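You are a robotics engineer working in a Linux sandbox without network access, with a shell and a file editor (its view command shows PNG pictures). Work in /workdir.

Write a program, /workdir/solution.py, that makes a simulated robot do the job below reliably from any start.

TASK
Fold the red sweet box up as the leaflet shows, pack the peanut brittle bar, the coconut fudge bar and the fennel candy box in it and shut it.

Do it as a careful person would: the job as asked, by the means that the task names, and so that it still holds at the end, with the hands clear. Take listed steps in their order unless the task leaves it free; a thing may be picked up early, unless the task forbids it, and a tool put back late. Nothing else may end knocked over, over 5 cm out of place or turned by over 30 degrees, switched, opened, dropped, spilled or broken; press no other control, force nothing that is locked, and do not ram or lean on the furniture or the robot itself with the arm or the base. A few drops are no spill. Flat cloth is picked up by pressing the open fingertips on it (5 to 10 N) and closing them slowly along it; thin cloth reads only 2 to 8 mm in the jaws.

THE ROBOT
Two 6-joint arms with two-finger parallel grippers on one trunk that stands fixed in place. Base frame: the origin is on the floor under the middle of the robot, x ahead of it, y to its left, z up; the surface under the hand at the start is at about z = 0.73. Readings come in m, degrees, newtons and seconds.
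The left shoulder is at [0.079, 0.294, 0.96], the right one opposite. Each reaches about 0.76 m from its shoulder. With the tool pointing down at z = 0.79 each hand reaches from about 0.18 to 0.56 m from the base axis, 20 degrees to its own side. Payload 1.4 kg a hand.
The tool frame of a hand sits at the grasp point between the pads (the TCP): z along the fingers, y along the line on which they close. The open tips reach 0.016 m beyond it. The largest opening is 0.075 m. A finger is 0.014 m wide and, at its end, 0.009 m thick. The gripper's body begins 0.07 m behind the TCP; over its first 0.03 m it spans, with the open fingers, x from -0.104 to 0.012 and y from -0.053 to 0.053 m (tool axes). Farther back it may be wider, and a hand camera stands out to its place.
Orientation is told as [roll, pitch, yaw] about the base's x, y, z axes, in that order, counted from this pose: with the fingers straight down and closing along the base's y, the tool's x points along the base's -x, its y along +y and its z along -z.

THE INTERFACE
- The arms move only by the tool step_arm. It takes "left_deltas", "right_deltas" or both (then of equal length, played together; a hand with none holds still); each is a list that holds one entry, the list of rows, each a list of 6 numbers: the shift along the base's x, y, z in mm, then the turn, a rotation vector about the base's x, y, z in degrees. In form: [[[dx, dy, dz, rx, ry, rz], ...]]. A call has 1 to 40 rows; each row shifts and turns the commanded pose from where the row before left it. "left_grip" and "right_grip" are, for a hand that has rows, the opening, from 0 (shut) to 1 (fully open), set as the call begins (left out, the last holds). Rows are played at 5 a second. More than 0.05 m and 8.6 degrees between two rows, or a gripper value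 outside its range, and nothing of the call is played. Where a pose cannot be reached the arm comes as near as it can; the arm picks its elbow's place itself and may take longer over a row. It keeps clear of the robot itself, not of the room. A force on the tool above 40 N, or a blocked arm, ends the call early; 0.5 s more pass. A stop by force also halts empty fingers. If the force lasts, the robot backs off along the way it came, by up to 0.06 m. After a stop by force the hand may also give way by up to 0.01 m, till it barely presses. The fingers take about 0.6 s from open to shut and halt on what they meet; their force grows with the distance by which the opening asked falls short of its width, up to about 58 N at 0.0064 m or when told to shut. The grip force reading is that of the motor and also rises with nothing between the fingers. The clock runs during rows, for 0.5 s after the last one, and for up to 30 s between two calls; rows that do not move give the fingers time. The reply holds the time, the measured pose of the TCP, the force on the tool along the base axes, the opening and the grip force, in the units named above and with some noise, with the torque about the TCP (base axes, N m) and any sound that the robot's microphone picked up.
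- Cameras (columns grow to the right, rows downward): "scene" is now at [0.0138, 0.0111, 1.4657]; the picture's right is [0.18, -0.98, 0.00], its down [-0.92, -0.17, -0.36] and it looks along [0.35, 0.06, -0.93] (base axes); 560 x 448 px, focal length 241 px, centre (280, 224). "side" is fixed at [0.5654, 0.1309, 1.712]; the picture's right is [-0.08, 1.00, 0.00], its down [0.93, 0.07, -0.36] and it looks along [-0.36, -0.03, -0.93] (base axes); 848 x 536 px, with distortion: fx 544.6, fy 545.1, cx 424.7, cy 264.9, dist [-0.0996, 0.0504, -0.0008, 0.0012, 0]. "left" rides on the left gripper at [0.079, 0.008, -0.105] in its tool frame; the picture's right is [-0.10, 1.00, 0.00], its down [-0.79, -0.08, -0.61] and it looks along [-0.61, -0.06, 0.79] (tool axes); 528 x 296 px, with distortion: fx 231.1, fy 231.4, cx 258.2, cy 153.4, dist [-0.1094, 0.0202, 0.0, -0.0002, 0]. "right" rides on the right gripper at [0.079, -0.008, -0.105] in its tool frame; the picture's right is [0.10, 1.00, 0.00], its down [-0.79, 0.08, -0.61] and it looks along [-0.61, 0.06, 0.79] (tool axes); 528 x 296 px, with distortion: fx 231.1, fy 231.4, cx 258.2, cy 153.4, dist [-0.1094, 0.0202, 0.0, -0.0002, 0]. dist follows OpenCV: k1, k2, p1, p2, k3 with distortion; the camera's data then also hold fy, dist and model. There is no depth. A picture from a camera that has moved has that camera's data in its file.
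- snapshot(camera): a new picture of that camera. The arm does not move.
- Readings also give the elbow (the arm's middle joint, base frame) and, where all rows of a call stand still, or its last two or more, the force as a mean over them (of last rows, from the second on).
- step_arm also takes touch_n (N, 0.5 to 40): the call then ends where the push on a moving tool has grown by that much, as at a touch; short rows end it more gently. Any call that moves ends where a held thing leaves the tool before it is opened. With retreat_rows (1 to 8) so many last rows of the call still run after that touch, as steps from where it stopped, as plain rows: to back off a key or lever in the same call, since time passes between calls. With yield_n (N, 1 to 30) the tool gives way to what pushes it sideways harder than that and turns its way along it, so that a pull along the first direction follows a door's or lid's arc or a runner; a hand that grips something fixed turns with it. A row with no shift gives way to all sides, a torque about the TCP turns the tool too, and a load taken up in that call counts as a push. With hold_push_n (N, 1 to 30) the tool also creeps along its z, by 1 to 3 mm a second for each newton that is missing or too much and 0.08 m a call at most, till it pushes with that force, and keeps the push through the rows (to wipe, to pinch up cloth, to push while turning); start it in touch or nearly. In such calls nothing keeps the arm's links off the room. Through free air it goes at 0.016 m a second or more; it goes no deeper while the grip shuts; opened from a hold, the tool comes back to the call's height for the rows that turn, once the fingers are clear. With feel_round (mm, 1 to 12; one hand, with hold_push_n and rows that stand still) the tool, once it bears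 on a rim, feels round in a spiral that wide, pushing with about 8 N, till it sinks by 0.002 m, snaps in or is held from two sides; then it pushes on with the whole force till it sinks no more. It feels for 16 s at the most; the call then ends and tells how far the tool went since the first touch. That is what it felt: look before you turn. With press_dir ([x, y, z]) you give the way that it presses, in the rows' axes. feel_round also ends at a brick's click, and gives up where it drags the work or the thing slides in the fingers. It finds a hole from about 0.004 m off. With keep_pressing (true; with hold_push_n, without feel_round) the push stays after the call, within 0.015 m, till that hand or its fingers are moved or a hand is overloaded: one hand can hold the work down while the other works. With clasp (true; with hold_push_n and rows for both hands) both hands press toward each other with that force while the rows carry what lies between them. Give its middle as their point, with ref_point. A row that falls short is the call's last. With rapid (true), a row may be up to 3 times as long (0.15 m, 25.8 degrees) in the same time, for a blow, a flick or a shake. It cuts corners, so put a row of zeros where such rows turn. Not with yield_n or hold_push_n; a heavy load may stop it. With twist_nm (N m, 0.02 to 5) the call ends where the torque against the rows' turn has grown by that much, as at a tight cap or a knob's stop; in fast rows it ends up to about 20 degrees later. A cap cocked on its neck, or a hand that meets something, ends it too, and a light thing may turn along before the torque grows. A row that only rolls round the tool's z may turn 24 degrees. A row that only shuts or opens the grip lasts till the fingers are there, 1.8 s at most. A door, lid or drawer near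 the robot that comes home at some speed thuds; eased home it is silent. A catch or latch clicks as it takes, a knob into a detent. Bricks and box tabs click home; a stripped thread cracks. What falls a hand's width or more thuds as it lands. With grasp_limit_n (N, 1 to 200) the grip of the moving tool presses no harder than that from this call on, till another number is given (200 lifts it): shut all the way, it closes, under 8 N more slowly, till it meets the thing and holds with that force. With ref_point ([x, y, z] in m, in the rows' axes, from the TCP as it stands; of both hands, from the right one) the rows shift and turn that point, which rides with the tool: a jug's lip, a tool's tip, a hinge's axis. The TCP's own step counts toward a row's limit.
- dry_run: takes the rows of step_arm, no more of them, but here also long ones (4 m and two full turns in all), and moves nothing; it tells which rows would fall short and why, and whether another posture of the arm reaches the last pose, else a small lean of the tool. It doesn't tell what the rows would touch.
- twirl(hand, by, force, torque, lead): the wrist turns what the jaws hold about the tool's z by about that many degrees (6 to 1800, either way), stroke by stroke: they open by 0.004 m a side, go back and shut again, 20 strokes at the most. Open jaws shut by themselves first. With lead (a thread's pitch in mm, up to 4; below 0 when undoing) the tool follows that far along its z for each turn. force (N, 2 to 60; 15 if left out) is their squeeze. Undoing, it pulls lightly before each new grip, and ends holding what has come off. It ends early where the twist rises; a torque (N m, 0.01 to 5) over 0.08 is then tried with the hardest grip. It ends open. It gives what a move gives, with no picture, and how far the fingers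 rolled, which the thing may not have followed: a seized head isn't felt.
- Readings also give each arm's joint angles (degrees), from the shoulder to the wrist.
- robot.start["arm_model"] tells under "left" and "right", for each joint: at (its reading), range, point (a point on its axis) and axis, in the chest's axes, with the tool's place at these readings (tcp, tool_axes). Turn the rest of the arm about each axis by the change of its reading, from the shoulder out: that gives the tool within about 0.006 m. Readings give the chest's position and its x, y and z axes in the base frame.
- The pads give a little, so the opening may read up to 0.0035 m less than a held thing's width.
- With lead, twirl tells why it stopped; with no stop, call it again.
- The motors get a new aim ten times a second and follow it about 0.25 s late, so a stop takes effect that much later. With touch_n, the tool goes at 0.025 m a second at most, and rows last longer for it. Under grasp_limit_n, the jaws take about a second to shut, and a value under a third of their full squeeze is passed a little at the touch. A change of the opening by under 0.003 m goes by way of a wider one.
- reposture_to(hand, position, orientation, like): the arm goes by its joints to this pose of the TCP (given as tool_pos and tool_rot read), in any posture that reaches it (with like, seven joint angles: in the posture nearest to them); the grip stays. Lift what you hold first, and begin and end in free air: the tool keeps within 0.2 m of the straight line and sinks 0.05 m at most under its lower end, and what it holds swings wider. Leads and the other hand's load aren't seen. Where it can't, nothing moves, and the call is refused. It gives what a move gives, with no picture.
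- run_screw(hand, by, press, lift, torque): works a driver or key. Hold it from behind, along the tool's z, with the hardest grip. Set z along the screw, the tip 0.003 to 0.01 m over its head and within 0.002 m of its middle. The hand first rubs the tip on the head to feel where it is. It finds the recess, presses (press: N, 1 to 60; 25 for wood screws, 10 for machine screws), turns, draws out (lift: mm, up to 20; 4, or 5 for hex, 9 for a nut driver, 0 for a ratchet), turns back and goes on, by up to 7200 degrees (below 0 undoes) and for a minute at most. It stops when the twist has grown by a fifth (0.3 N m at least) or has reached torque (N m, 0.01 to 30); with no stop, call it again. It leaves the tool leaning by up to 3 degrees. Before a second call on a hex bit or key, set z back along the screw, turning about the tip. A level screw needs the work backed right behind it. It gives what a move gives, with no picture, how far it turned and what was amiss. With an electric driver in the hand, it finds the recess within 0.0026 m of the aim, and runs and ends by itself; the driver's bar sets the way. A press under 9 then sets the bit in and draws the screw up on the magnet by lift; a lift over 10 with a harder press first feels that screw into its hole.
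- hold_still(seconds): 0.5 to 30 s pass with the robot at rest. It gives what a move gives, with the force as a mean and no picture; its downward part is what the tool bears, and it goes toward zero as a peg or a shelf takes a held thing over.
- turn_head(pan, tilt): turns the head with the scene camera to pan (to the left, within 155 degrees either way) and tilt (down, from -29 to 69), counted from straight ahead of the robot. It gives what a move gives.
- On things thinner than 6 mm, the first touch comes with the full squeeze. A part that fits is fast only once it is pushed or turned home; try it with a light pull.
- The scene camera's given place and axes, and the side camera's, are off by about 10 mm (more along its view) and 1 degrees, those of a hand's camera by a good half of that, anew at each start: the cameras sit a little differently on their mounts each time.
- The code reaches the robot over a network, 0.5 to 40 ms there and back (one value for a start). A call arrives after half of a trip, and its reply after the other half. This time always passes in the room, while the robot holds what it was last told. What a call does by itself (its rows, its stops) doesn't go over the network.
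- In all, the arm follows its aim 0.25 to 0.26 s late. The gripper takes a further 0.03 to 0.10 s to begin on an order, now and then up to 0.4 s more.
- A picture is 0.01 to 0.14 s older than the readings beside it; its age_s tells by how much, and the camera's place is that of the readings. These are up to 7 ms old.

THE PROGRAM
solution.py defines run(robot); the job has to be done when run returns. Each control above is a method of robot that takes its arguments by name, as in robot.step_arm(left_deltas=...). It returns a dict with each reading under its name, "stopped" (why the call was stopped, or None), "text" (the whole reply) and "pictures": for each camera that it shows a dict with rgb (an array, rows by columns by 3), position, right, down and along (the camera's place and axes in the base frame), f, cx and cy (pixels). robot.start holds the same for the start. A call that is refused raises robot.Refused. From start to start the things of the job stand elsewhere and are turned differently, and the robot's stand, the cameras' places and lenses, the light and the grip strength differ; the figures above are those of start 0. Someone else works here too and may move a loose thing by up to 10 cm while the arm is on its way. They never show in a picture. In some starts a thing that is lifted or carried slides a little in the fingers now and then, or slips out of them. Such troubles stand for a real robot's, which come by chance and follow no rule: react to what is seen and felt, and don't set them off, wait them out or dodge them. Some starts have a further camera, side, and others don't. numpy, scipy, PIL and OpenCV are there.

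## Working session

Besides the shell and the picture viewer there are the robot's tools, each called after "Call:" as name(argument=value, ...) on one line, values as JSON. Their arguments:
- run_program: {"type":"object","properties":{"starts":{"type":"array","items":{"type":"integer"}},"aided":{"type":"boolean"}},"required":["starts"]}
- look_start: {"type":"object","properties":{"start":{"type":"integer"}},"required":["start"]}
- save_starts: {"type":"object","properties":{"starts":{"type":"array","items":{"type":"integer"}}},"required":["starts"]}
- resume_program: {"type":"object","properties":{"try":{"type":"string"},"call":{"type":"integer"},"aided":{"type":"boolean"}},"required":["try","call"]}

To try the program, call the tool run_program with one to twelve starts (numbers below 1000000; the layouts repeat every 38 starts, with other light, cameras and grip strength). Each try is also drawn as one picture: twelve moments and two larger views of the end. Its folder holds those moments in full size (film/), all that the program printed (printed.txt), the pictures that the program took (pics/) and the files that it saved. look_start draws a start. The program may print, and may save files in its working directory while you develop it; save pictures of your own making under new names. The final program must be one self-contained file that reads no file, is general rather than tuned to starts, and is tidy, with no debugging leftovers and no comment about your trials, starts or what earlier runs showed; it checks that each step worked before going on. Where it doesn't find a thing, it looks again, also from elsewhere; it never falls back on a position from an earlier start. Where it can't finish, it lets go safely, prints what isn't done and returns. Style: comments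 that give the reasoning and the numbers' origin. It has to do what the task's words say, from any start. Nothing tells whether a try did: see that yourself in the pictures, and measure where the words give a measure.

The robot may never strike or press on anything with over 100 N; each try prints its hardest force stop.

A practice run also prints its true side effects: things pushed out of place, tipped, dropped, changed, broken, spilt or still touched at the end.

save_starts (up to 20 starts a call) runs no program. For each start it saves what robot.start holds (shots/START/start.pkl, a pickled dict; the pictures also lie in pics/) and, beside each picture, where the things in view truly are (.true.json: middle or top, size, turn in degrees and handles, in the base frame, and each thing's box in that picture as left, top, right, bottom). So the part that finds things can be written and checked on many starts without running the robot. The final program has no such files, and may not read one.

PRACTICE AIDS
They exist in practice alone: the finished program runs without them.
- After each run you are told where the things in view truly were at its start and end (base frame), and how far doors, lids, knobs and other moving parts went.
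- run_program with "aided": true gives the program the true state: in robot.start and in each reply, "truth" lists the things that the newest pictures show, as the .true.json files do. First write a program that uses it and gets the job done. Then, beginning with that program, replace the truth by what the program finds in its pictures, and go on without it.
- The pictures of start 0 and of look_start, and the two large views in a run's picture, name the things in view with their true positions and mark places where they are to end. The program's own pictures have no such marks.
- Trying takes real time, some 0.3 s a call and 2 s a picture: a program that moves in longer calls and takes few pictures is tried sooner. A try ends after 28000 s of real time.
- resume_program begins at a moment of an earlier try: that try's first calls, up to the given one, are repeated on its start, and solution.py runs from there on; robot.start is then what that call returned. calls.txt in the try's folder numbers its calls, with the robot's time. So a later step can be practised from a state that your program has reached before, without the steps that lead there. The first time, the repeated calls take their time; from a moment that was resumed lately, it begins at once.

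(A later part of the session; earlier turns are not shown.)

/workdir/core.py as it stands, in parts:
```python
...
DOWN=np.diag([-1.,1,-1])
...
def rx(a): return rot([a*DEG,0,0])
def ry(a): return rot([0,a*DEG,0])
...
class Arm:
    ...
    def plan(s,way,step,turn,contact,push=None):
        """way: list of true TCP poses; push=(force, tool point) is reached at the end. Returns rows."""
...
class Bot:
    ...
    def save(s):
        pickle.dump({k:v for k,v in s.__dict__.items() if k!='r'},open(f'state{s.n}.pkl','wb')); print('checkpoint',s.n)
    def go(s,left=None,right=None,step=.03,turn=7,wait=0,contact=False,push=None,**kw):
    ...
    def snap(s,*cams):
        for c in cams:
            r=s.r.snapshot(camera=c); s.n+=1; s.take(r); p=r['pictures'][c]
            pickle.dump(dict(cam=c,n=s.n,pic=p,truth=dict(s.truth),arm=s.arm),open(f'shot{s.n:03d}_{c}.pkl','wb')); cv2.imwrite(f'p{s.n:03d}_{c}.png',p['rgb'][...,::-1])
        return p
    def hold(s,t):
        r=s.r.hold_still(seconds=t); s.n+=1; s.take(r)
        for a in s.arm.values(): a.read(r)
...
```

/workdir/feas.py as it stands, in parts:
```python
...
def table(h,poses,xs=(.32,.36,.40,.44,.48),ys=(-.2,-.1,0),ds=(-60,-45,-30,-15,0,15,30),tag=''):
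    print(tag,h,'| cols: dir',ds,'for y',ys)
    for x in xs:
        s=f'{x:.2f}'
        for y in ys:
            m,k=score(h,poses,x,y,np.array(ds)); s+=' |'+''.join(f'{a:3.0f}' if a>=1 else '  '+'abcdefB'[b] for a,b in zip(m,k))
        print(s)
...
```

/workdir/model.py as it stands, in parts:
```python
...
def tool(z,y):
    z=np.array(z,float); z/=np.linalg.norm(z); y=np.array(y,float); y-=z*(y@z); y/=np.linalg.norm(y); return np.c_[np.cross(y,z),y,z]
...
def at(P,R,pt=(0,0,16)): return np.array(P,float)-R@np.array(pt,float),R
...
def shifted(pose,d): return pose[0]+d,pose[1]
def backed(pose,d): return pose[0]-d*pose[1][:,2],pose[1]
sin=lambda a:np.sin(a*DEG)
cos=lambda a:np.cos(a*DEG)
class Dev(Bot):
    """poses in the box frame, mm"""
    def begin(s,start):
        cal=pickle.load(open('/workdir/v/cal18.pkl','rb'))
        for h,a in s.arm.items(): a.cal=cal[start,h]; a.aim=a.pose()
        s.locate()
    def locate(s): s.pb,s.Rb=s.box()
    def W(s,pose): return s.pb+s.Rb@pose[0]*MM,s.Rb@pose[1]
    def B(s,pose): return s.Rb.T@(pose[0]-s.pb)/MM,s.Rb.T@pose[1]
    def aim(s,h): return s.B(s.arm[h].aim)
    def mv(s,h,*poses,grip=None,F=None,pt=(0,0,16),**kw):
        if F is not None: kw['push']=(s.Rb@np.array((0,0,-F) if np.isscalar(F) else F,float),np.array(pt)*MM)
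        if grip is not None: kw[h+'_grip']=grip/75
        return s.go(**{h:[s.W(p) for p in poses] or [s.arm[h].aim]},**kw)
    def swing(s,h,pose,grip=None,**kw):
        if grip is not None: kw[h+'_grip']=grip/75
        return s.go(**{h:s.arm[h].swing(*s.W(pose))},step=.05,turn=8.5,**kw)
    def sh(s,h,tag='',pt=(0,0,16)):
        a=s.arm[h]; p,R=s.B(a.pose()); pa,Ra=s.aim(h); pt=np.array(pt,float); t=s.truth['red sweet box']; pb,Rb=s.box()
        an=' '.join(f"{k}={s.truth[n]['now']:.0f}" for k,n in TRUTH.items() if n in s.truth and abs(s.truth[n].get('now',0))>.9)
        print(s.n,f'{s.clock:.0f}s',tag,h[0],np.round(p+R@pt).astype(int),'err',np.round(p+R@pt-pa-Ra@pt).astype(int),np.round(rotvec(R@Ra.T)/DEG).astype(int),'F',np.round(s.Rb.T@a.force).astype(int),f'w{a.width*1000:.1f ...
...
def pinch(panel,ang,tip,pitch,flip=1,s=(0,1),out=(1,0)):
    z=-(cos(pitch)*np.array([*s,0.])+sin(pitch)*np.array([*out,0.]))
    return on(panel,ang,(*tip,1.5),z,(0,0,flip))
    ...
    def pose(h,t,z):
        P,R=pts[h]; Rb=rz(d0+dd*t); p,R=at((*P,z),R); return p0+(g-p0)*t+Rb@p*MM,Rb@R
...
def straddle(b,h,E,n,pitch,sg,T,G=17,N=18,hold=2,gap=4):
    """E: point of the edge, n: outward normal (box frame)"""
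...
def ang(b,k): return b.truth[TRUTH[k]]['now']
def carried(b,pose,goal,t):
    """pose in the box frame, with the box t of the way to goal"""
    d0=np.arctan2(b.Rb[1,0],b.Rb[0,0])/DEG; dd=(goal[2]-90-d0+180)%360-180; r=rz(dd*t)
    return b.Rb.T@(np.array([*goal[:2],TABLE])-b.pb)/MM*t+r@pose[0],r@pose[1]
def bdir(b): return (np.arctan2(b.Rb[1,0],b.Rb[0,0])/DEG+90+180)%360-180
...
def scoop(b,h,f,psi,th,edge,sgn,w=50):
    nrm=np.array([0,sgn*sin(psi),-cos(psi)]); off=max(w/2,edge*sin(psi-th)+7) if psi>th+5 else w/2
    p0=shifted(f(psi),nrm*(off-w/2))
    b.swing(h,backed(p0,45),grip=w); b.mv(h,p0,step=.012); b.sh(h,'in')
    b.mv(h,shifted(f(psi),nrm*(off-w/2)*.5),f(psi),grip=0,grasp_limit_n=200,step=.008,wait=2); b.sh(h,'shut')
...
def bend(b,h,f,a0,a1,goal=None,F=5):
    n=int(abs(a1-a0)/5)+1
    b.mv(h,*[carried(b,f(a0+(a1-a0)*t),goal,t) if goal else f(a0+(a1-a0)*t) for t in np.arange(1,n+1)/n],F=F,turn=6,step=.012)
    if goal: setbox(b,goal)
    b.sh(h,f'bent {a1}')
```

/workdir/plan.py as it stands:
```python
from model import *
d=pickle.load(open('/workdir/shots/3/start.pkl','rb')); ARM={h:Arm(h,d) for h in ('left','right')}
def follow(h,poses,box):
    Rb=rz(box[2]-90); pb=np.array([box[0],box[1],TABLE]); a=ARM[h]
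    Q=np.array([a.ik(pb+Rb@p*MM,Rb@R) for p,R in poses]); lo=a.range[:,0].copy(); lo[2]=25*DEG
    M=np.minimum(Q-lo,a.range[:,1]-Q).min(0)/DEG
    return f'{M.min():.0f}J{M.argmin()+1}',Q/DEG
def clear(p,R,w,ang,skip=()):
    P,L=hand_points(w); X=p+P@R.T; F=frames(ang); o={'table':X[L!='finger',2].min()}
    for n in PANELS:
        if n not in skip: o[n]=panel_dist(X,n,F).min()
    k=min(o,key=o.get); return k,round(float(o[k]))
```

Call:
resume_program(try="runs/036_start3", call=31, aided=true)

```text
start 3: the program ran to its end; ended at 64 s after 1 calls; force stops 1, the hardest at 40 N; side effects: bl leaflet is still touched; picture: runs/037_start3/film.png
truly, at the start (base frame, m): red sweet box middle [0.414, -0.085, 0.731], turned -94.0 degrees; peanut brittle bar middle [0.222, 0.152, 0.738], turned 72.0 degrees; red sweet box inside top [0.418, -0.085, 0.733], turned -94.0 degrees; coconut fudge bar middle [0.377, 0.342, 0.738], turned -89.0 degrees; fennel candy box middle [0.375, 0.215, 0.739], turned -135.0 degrees; red sweet box front wall middle [0.323, -0.079, 0.731], turned to 0.0 degrees (shut 90.0, open 0.0); red sweet box right front ear middle [0.316, -0.195, 0.731], turned to -0.0 degrees (shut 90.0, open 0.0); red sweet box left front ear middle [0.332, 0.037, 0.731], turned to -0.0 degrees (shut 90.0, open 0.0); red sweet box right outer wall middle [0.405, -0.211, 0.731], turned to -0.0 degrees (shut 90.0, open 0.0); red sweet box left outer wall middle [0.422, 0.041, 0.731], turned to -0.0 degrees (shut 90.0, open 0.0); red sweet box right wall top middle [0.403, -0.246, 0.731], turned to 0.0 degrees (shut 90.0, open 0.0); red sweet box back wall middle [0.505, -0.091, 0.731], turned to -0.0 degrees (shut 90.0,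 open 0.0); red sweet box left wall top middle [0.425, 0.077, 0.731], turned to 0.0 degrees (shut 90.0, open 0.0); red sweet box right inner wall middle [0.4, -0.282, 0.731], turned to 0.0 degrees (shut 90.0, open 0.0); red sweet box right back ear middle [0.496, -0.207, 0.731], turned to 0.0 degrees (shut 90.0, open 0.0); red sweet box left back ear middle [0.512, 0.025, 0.731], turned to 0.0 degrees (shut 90.0, open 0.0)
truly, at the end (base frame, m): red sweet box middle [0.386, -0.11, 0.732], turned -113.0 degrees; peanut brittle bar middle [0.222, 0.152, 0.738], turned 72.0 degrees; red sweet box inside top [0.39, -0.112, 0.733], turned -113.0 degrees; coconut fudge bar middle [0.377, 0.342, 0.738], turned -89.0 degrees; fennel candy box middle [0.375, 0.215, 0.739], turned -135.0 degrees; red sweet box right lid wing middle [0.511, -0.279, 0.732], turned to 0.2 degrees (shut 90.0, open 0.0); red sweet box right back ear middle [0.423, -0.252, 0.732], turned to -0.0 degrees (shut 90.0, open 0.0); red sweet box lid middle [0.553, -0.181, 0.732], turned to 0.0 degrees (shut 90.0, open 0.0); red sweet box back wall middle [0.47, -0.146, 0.732], turned to -0.0 degrees (shut 90.0, open 0.0); red sweet box right outer wall middle [0.336, -0.226, 0.732], turned to 0.1 degrees (shut 90.0, open 0.0); red sweet box right wall top middle [0.322, -0.259, 0.732], turned to -0.0 degrees (shut 90.0, open 0.0); red sweet box tuck flap middle [0.632, -0.215, 0.732], turned to 0.0 degrees (shut 90.0, open 0.0); red sweet box right inner wall middle [0.308, -0.291, 0.732], turned to 0.0 degrees (shut 90.0, open 0.0); short lamp stem middle [0.38, -0.485, 0.777], turned -90.0 degrees; red sweet box left lid wing middle [0.595, -0.084, 0.732], turned to 0.0 degrees (shut 90.0, open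 0.0); red sweet box right front ear middle [0.257, -0.181, 0.732], turned to 0.0 degrees (shut 90.0, open 0.0)
truly, parts that move: red sweet box front wall turns from 90 (shut) to 0 (open) degrees: 0 at the start, 0 to 0 on the way, 0 at the end; red sweet box right front ear turns from 90 (shut) to 0 (open) degrees: -0 at the start, -0 to -0 on the way, 0 at the end; red sweet box left front ear turns from 90 (shut) to 0 (open) degrees: -0 at the start, -0 to -0 on the way, -0 at the end; red sweet box right outer wall turns from 90 (shut) to 0 (open) degrees: -0 at the start, -0 to 0.1 on the way, 0.1 at the end; red sweet box left outer wall turns from 90 (shut) to 0 (open) degrees: -0 at the start, -0 to -0 on the way, 0 at the end; red sweet box right wall top turns from 90 (shut) to 0 (open) degrees: 0 at the start, 0 to 0 on the way, -0 at the end; red sweet box back wall turns from 90 (shut) to 0 (open) degrees: -0 at the start, -0.1 to -0 on the way, -0 at the end; red sweet box left wall top turns from 90 (shut) to 0 (open) degrees: 0 at the start, 0 to 0 on the way, 0 at the end
NOTE 32 {'right hand out of reach, approached as far as the arm can': 'row 25 (row 25: joint 4 at its end (1 is at the shoulder); short by 0.005 m and 4.0 degrees)'}
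   OFF 32 right [-72.   7.  -7.] 50.0 [ -5.8 -13.8  38.3 -10.8  -8.9  36.3]
ABORT
```

```bash
cd /workdir
python3 - <<'E'
import time,cProfile,pstats
from plan import *
a=ARM['right']; t=time.time(); w=a.swing(np.array([.4,-.2,.76]),rx(30)@DOWN); t1=time.time(); r=a.plan(w,.05,8.5,False); print(len(r),t1-t,time.time()-t1)
E
cat >> model.py <<'E'
def cage(b,goal,pts):
    R=tool((0,0,-1),(-1,0,0)); P={h:at((*p,0),R) for h,p in pts.items()}
    b.go(**{h:b.arm[h].swing(*b.W(shifted(P[h],(0,0,35)))) for h in P},step=.05,turn=8.5,left_grip=0,right_grip=0)
    b.go(**{h:b.W(shifted(P[h],(0,0,2))) for h in P},step=.008); b.go(**{h:b.W(P[h]) for h in P},push=(np.array([0,0,-3.]),np.array([0,0,.016])))
    b.go(**{h:[b.W(carried(b,P[h],goal,t)) for t in np.linspace(0,1,12)[1:]] for h in P},step=.012)
    b.go(**{h:b.W(shifted(carried(b,P[h],goal,1),(0,0,40))) for h in P},push=(np.zeros(3),np.zeros(3)),step=.012); b.locate(); print('caged',b.pb*1000,bdir(b))
def radius(b,h,a):
    p,R=b.B(b.arm[h].pose()); r=((p+16*R[:,2])[2]-1.5)/sin(a); print('r',round(r,1)); return r
E
cat > solution.py <<'E'
import sys; sys.path.insert(0,'/workdir')
from model import *
@guard
def run(robot):
    b=Dev(robot); b.begin(3); h='right'; G=(.43,-.13,-38); r=42
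    cage(b,G,{'left':(-157,-70),'right':(157,70)})
    b.go(left=b.arm['left'].swing(np.array([.3,.33,.92]),DOWN),step=.05,turn=8.5); b.save()
    for k in range(3):
        straddle(b,h,(117,59+61*cos(ang(b,'back'))),(0,1),-10,-1,50)
        if ang(b,'back')>18: break
    e=lambda a:pinch('bearR',{'back':a},(122,59+r),30,-1)
    scoop(b,h,e,45,ang(b,'back'),58,1); bend(b,h,e,45,75,G,F=1); bend(b,h,e,75,95); r=radius(b,h,90); b.hold(4); bend(b,h,e,95,48,F=0); b.mv(h,grip=24,wait=1); b.mv(h,backed(e(48),45)); b.sh(h,'free'); b.locate(); b.save()
    b.mv(h,shifted(b.aim(h),(30,-30,40)))
    for k in range(3):
        straddle(b,h,(40,-59-65*cos(ang(b,'front'))),(0,-1),-15,1,48)
        if ang(b,'front')>18: break
    r=42; f=lambda a:pinch('front',{'front':a},(-35,-59-r),22,-1,(0,-1))
    scoop(b,h,f,45,ang(b,'front'),67,-1); bend(b,h,f,45,90,(.42,-.13,-40)); r=radius(b,h,90); bend(b,h,f,90,143); b.hold(12); b.sh(h); bend(b,h,f,143,84,F=0)
    b.mv(h,grip=24,wait=1); b.mv(h,backed(f(84),50)); b.sh(h,'free'); b.locate(); b.save()
    a=ang(b,'back'); b.mv(h,shifted(b.aim(h),(100,0,20))); r=34; ps=max(a,46)
    scoop(b,h,e,ps,a,58,1,34); bend(b,h,e,ps,90,(.44,-.13,-30)); r=radius(b,h,90); bend(b,h,e,90,143,(.44,-.13,-15)); b.hold(12); b.sh(h); bend(b,h,e,143,84,F=0)
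    b.mv(h,grip=24,wait=1); b.mv(h,backed(e(84),50)); b.sh(h,'free'); b.locate(); b.save(); b.snap('side')
E
```

```text
8 0.0209958553314209 0.05713605880737305
```

Call:
run_program(starts=[3], aided=true)

```text
start 3: the program ran to its end; ended at 190 s after 76 calls; force stops 0; side effects: none; picture: runs/038_start3/film.png
truly, at the start (base frame, m): red sweet box middle [0.414, -0.085, 0.731], turned -94.0 degrees; peanut brittle bar middle [0.222, 0.152, 0.738], turned 72.0 degrees; red sweet box inside top [0.418, -0.085, 0.733], turned -94.0 degrees; coconut fudge bar middle [0.377, 0.342, 0.738], turned -89.0 degrees; fennel candy box middle [0.375, 0.215, 0.739], turned -135.0 degrees; red sweet box front wall middle [0.323, -0.079, 0.731], turned to 0.0 degrees (shut 90.0, open 0.0); red sweet box right front ear middle [0.316, -0.195, 0.731], turned to -0.0 degrees (shut 90.0, open 0.0); red sweet box left front ear middle [0.332, 0.037, 0.731], turned to -0.0 degrees (shut 90.0, open 0.0); red sweet box right outer wall middle [0.405, -0.211, 0.731], turned to -0.0 degrees (shut 90.0, open 0.0); red sweet box left outer wall middle [0.422, 0.041, 0.731], turned to -0.0 degrees (shut 90.0, open 0.0); red sweet box right wall top middle [0.403, -0.246, 0.731], turned to 0.0 degrees (shut 90.0, open 0.0); red sweet box back wall middle [0.505, -0.091, 0.731], turned to -0.0 degrees (shut 90.0, open 0.0); red sweet box left wall top middle [0.425, 0.077, 0.731], turned to 0.0 degrees (shut 90.0, open 0.0); red sweet box right inner wall middle [0.4, -0.282, 0.731], turned to 0.0 degrees (shut 90.0, open 0.0); red sweet box right back ear middle [0.496, -0.207, 0.731], turned to 0.0 degrees (shut 90.0, open 0.0); red sweet box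 left back ear middle [0.512, 0.025, 0.731], turned to 0.0 degrees (shut 90.0, open 0.0)
truly, at the end (base frame, m): red sweet box middle [0.441, -0.125, 0.731], turned -105.0 degrees; peanut brittle bar middle [0.222, 0.152, 0.738], turned 72.0 degrees; red sweet box inside top [0.445, -0.126, 0.733], turned -105.0 degrees; coconut fudge bar middle [0.377, 0.342, 0.738], turned -89.0 degrees; fennel candy box middle [0.375, 0.215, 0.739], turned -135.0 degrees; red sweet box right lid wing middle [0.491, -0.249, 0.853], turned to -0.9 degrees (shut 90.0, open 0.0); red sweet box right back ear middle [0.473, -0.254, 0.762], turned to 0.1 degrees (shut 90.0, open 0.0); red sweet box right wall top middle [0.399, -0.281, 0.732], turned to 1.1 degrees (shut 90.0, open 0.0); red sweet box right inner wall middle [0.389, -0.315, 0.732], turned to -0.0 degrees (shut 90.0, open 0.0); red sweet box right outer wall middle [0.408, -0.247, 0.732], turned to 0.1 degrees (shut 90.0, open 0.0); red sweet box right front ear middle [0.35, -0.221, 0.762], turned to -1.0 degrees (shut 90.0, open 0.0); red sweet box lid middle [0.518, -0.146, 0.852], turned to -0.0 degrees (shut 90.0, open 0.0); red sweet box back wall middle [0.503, -0.142, 0.764], turned to 80.2 degrees (shut 90.0, open 0.0); red sweet box tuck flap middle [0.532, -0.15, 0.937], turned to 0.0 degrees (shut 90.0, open 0.0); short lamp stem middle [0.38, -0.485, 0.777], turned -90.0 degrees; red sweet box front wall middle [0.381, -0.109, 0.763], turned to 83.2 degrees (shut 90.0, open 0.0)
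truly, parts that move: red sweet box front wall turns from 90 (shut) to 0 (open) degrees: 0 at the start, 0 to 142.2 on the way, 83.2 at the end; red sweet box right front ear turns from 90 (shut) to 0 (open) degrees: -0 at the start, -12.2 to 1.4 on the way, -1 at the end; red sweet box left front ear turns from 90 (shut) to 0 (open) degrees: -0 at the start, -12.2 to 1 on the way, -1.1 at the end; red sweet box right outer wall turns from 90 (shut) to 0 (open) degrees: -0 at the start, -0.3 to 2.5 on the way, 0.1 at the end; red sweet box left outer wall turns from 90 (shut) to 0 (open) degrees: -0 at the start, -0 to 0.4 on the way, 0.3 at the end; red sweet box right wall top turns from 90 (shut) to 0 (open) degrees: 0 at the start, 0 to 2.2 on the way, 1.1 at the end; red sweet box back wall turns from 90 (shut) to 0 (open) degrees: -0 at the start, -0.1 to 139.1 on the way, 80.2 at the end; red sweet box left wall top turns from 90 (shut) to 0 (open) degrees: 0 at the start, -0.4 to 0.1 on the way, 0 at the end
-126    1] err [ 1 -2  0] [-1 -1  0] F [ 0  0 19] w66.0/5 back=31 fearR=1 bearR=-2 wingR=-1 | box [ 0 -1  1] -0.3 0
52 118s tilt r [ 41 -60   2] err [ 0 -1 -5] [0 0 0] F [ 0 -2 16] w55.8/12 front=51 back=31 fearR=1 bearR=-2 wingR=-1 | box [ 0 -1  1] -0.3 0
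56 124s free r [ 35 -71  66] err [0 0 1] [0 0 0] F [-4  2  0] w75.2/0 front=24 back=31 fearR=1 bearR=-2 wingR=-1 | box [0 0 2] 0.2 0
58 130s in r [-37 -94  27] err [-2 -2  0] [0 0 0] F [4 2 2] w51.1/0 front=23 back=31 fearR=1 bearR=-2 wingR=-1 | box [0 0 2] -0.3 0
59 132s shut r [-35 -88  35] err [0 1 4] [1 0 0] F [-3 -2  0] w2.0/60 front=41 back=30 fearR=1 bearR=-2 wingR=-1 | box [0 1 4] 0.3 2
60 134s bent 90 r [-38 -62  43] err [-3 -3  0] [0 0 1] F [ 1 -2  3] w2.0/60 front=89 back=30 fearR=1 bearR=-2 wingR=-1 | box [-3 -1  1] 1.1 0
r 41.7
61 137s bent 143 r [-37 -25  31] err [-2  0  4] [0 0 0] F [ 4 -5  7] w2.0/60 front=140 back=31 fearR=-4 bearR=-2 wingR=-1 fearL=-4 | box [-1  1  3] -0.2 2
62 150s  r [-36 -25  27] err [-1  1  0] [0 0 0] F [ 2 -4  5] w2.0/59 front=142 back=31 fearR=-12 bearR=-2 wingR=-1 fearL=-12 | box [-1  1  1] -0.3 0
63 153s bent 84 r [-36 -63  44] err [-1  0  1] [0 0 0] F [-4  1  0] w2.0/60 front=84 back=31 fearR=-1 bearR=-2 wingR=-1 fearL=-1 | box [ 1 -1  2] -0.5 0
65 155s free r [-14 -68  89] err [3 0 0] [0 0 0] F [-1  0 -1] w24.5/0 front=84 back=31 fearR=-1 bearR=-2 wingR=-1 fearL=-1 | box [ 1 -1  1] -0.5 0
checkpoint 65
68 166s in r [125  91  26] err [3 5 4] [-1 -1 -1] F [3 7 6] w33.7/0 front=84 back=31 fearR=-1 bearR=-2 wingR=-1 fearL=-1 | box [0 0 1] 0.0 0
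69 167s shut r [121  80  30] err [-1 -2  4] [-2  0 -1] F [ 2  4 -2] w1.6/61 front=83 back=44 fearR=-1 bearR=-2 fearL=-1 | box [-8 -3  1] -3.5 0
70 170s bent 90 r [122  36  42] err [  0 -23   6] [-6  2  1] F [ 3  1 10] w1.6/59 front=83 back=82 fearR=-1 bearR=-8 outerR=2 fearL=-1 | box [-12 -17   6] -8.0 3
r 40.3
71 173s bent 143 r [114  14  32] err [ -8 -12   6] [-2  3  2] F [-1 -2 15] w1.7/60 front=83 back=139 fearR=-1 bearR=-4 outerR=2 topR=2 fearL=-1 | box [-14 -11  10] -2.0 4
72 185s  r [114  14  31] err [ -8 -12   5] [-2  3  2] F [-1 -2 12] w1.7/60 front=83 back=139 fearR=-1 bearR=-4 outerR=2 topR=2 fearL=-1 | box [-14 -11  10] -2.0 4
73 188s bent 84 r [118  63  46] err [-4 -1  5] [0 2 0] F [-2 -6  3] w1.6/60 front=83 back=84 fearR=-1 topR=1 fearL=-1 | box [-6 -1  3] 0.0 1
75 190s free r [149  68  86] err [2 0 2] [0 0 0] F [-1 -1 -2] w23.8/0 front=83 back=80 fearR=-1 topR=1 fearL=-1 | box [-5  0  1] 0.0 0
checkpoint 75
```

```bash
cd /workdir; head -22 runs/038_start3/printed.txt | cut -c1-190; cp solution.py e1_walls.py; python3 - <<'E'
import cv2
im=cv2.imread('runs/038_start3/p076_side.png'); cv2.imwrite('v/a.png',cv2.resize(im[170:480,100:450],None,fx=2.2,fy=2.2,interpolation=cv2.INTER_CUBIC))
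E
```

```text
caged [ 421. -111.  730.] -25.346175941946683
   joints left 73.1 [34. 96.  2. 88. 92.  1.]
checkpoint 6
11 25s shut r [118 121   0] err [1 2 0] [ 1 -1  0] F [-1  1 12] w65.2/8  | box [-1 -2  2] -0.2 0
12 28s tilt r [120  51  -1] err [ 3 -3 -7] [-1  0  0] F [-2  1 18] w56.7/12 back=46 bearR=17 | box [-1 -2  2] -0.2 0
16 36s free r [111  69  66] err [-1  2  1] [0 0 0] F [ 1 -1 -2] w74.7/0 back=14 lid=-2 bearR=3 | box [-1 -6  2] -0.7 0
21 42s shut r [118 120   0] err [1 1 0] [0 0 0] F [-1  1 13] w69.2/7 back=10 lid=-2 bearR=3 wingR=-1 | box [0 0 2] 0.0 0
22 45s tilt r [118  47  -1] err [ 1 -4 -9] [-1  0  0] F [-2  1 17] w56.4/13 back=64 lid=-1 fearR=1 bearR=13 wingR=-1 | box [ 0 -1  2] 0.0 0
26 53s free r [111  66  65] err [-1  1  1] [0 0 0] F [ 0  0 -2] w74.9/0 back=22 lid=-1 fearR=1 bearR=4 wingR=-1 | box [ 0 -5  2] -2.0 0
28 61s in r [125  96  33] err [3 3 5] [0 0 0] F [ 0  7 -1] w50.6/0 back=22 lid=-1 fearR=1 bearR=4 wingR=-1 | box [0 0 2] 0.0 0
29 62s shut r [123  86  34] err [ 1 -2  3] [-2  0 -1] F [ 2  4 -1] w1.8/60 back=40 fearR=1 bearR=-3 wingR=-1 | box [ -5 -12   1] -2.0 0
30 65s bent 75 r [121  63  46] err [-1 -7  4] [-3  1 -1] F [1 4 0] w1.9/60 back=62 fearR=1 bearR=-5 outerR=1 wingR=-1 | box [ -6 -24   4] -1.0 1
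31 66s bent 95 r [120  61  50] err [-2  6  6] [ 0  2 -1] F [1 3 3] w2.5/60 back=70 fearR=1 bearR=-13 wingR=-1 | box [ -6 -24   2] -1.0 0
r 48.3
33 73s bent 48 r [124  90  37] err [ 2 -2  0] [-1  0  0] F [ 0 -4  2] w1.5/60 back=43 fearR=1 bearR=-3 wingR=-1 | box [-4 -7  2] -1.0 0
35 76s free r [146 118  68] err [1 1 2] [0 0 0] F [ 0 -4  0] w23.6/0 back=33 fearR=1 bearR=-2 wingR=-1 | box [-4 -7  1] -1.0 0
checkpoint 35
42 96s shut r [  40 -130    0] err [ 0 -3  0] [-1 -1  0] F [ 2 -2 18] w74.3/3 back=33 fearR=1 bearR=-2 wingR=-1 fearL=1 | box [0 0 1] -0.5 0
43 100s tilt r [ 44 -57   1] err [  4  13 -23] [2 0 0] F [ 1  3 13] w18.6/0 back=32 fearR=1 bearR=-2 wingR=-1 fearL=1 | box [ 1 -7  1] -0.9 0
46 104s free r [ 35 -71  66] err [0 0 1] [0 0 0] F [-3  2 -2] w74.8/0 back=31 fearR=1 bearR=-2 wingR=-1 | box [ 3 -5  2] -0.5 0
51 115s shut r [  41 -126    1] err [ 1 -2  0] [-1 -1  0] F [ 0  0 19] w66.0/5 back=31 fearR=1 bearR=-2 wingR=-1 | box [ 0 -1  1] -0.3 0
52 118s tilt r [ 41 -60   2] err [ 0 -1 -5] [0 0 0] F [ 0 -2 16] w55.8/12 front=51 back=31 fearR=1 bearR=-2 wingR=-1 | box [ 0 -1  1] -0.3 0
```

View /workdir/v/a.png

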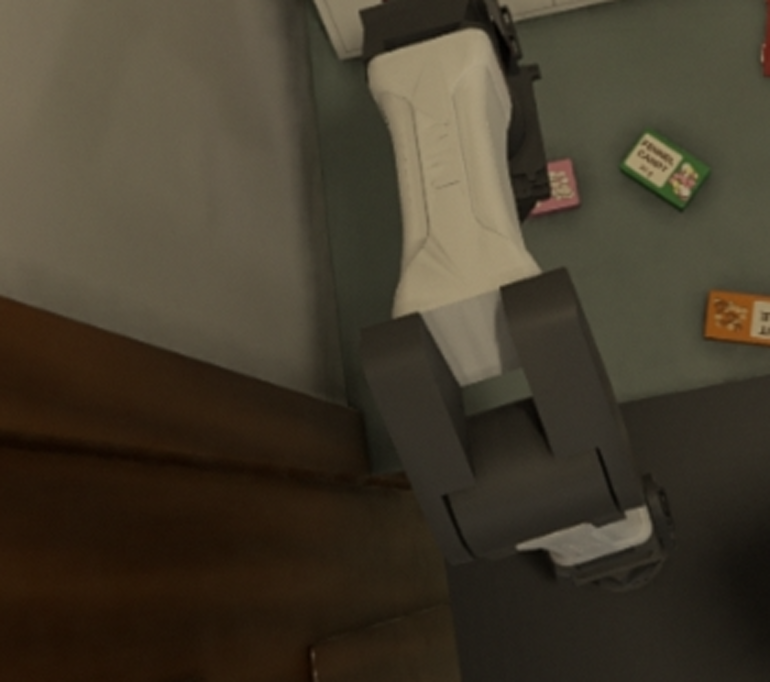

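```bash
cd /workdir
grep -n "V *=" t2.py | cut -c1-900; cat >> model.py <<'E'
def unit(v): v=np.array(v,float); return v/np.linalg.norm(v)
HAND={1:'right',-1:'left'}
def hand(s,lean,pitch,across=False):
    """body leaning outward (side s) and toward the front; across: jaws close along the box's y, camera inward"""
    return ry(s*lean)@rx(pitch)@tool((0,0,-1),(0,-1*-s,0) if across else (-1,0,0))
def holder(b,s,P,R,N=16):
    h=HAND[s]; p=at((*P,3),R); b.swing(h,shifted(p,(0,0,100)),grip=0); b.mv(h,shifted(p,(0,0,4)),step=.02); b.mv(h,p,F=N); b.sh(h,'holds')
def ear(b,s,e,top=172,r=38,F=5):
    h=HAND[s]; th=ang(b,'back' if e>0 else 'front')
    def P(a):
        t=np.clip(a/170,0,1); z=35-17*t; R=hand(s,35,e*18*t,True); n=np.array([s*sin(a),e*cos(a),0])
        return at(np.array([s*89.9,e*(59+z*cos(th)),z])+r*np.array([s*cos(a),-e*sin(a),0])+n*(1.5+np.hypot(6*sin(a),9*cos(a))),R)
    b.swing(h,shifted(P(-20),(s*45,0,25)),grip=0); b.mv(h,P(-20),step=.015)
    for a0,a1,f in ((-20,60,1),(60,120,2),(120,150,3),(150,top,F)):
        b.mv(h,*[P(a) for a in np.linspace(a0,a1,int((a1-a0)/12)+2)[1:]],F=np.array([-s*sin(a1),-e*cos(a1),0])*f); b.sh(h,f'ear {a1}')
    b.mv(h,*[P(a) for a in np.linspace(top,75,8)[1:]],F=0); b.mv(h,shifted(P(75),(s*55,0,25))); b.sh(h,'free'); b.locate()
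E
python3 - <<'E'
from feas import *
import model
for s in (1,-1):
    print(np.round(hand(s,35,18,True).T,2)); 
for s in (1,-1):
    h=HAND[s]
    table(h,[at((s*128,80,35),hand(s,35,0,True)),at((s*52,45,18),hand(s,35,18,True)),at((s*128,-80,35),hand(s,35,0,True)),at((s*52,-45,18),hand(s,35,-18,True))],xs=(.33,.37,.41),ys=(-.09,0),ds=(-30,-15,0,15,30),tag='ears')
    table(h,[at((s*35,-5,3),hand(s,12,22))],xs=(.33,.37,.41),ys=(-.09,0),ds=(-30,-15,0,15,30),tag='holder')
E
```

```text
4:V=np.array([(60,297.3),(69,294.8),(75.8,288),(78.3,279),(78.3,240),(83.5,238.5),(83.5,231.5),(138.5,212.5),(138.5,175),(124,153.5),(108,137.5),(95,129.5),(84,127),
[[-0.82  0.    0.57]
 [ 0.18  0.95  0.25]
 [-0.55  0.31 -0.78]]
[[ 0.82  0.    0.57]
 [ 0.18 -0.95 -0.25]
 [ 0.55  0.31 -0.78]]
ears right | cols: dir (-30, -15, 0, 15, 30) for y (-0.09, 0)
0.33 |  B  B 10 28 17 |  f  f  f 10 22
0.37 |  f  f 11 28  c |  f  f  f 12  c
0.41 |  f  f 12 17  c |  f  f  f 14  c
holder right | cols: dir (-30, -15, 0, 15, 30) for y (-0.09, 0)
0.33 |  1  2  7 16 29 |  1  2  7 16 29
0.37 | 21 22 27 36 49 | 21 22 27 36 49
0.41 | 41 42 47 56 63 | 41 42 47 56 69
ears left | cols: dir (-30, -15, 0, 15, 30) for y (-0.09, 0)
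0.33 | 13  f  f  f  f | 22 10  f  f  f
0.37 |  c  f  f  f  f |  c 12  f  f  f
0.41 |  c  2  f  f  f |  c 14  f  f  f
holder left | cols: dir (-30, -15, 0, 15, 30) for y (-0.09, 0)
0.33 | 29 16  7  2  1 | 29 16  7  2  1
0.37 | 49 36 27 22 21 | 49 36 27 22 21
0.41 | 58 56 47 42 38 | 69 56 47 42 41
```

```bash
cd /workdir && ls
```

```text
__pycache__
core.py
e1_walls.py
feas.py
geo.py
lib0.py
model.py
mont.py
pics
plan.py
runs
shots
solution.py
start0
survey.py
t1.py
t10.py
t11.py
t12.py
t13.py
t14.py
t15.py
t16.py
t17.py
t18.py
t19.py
t2.py
t20.py
t21.py
t3.py
t4.py
t5.py
t6.py
t7.py
t8.py
t9.py
v
vis0.py
```

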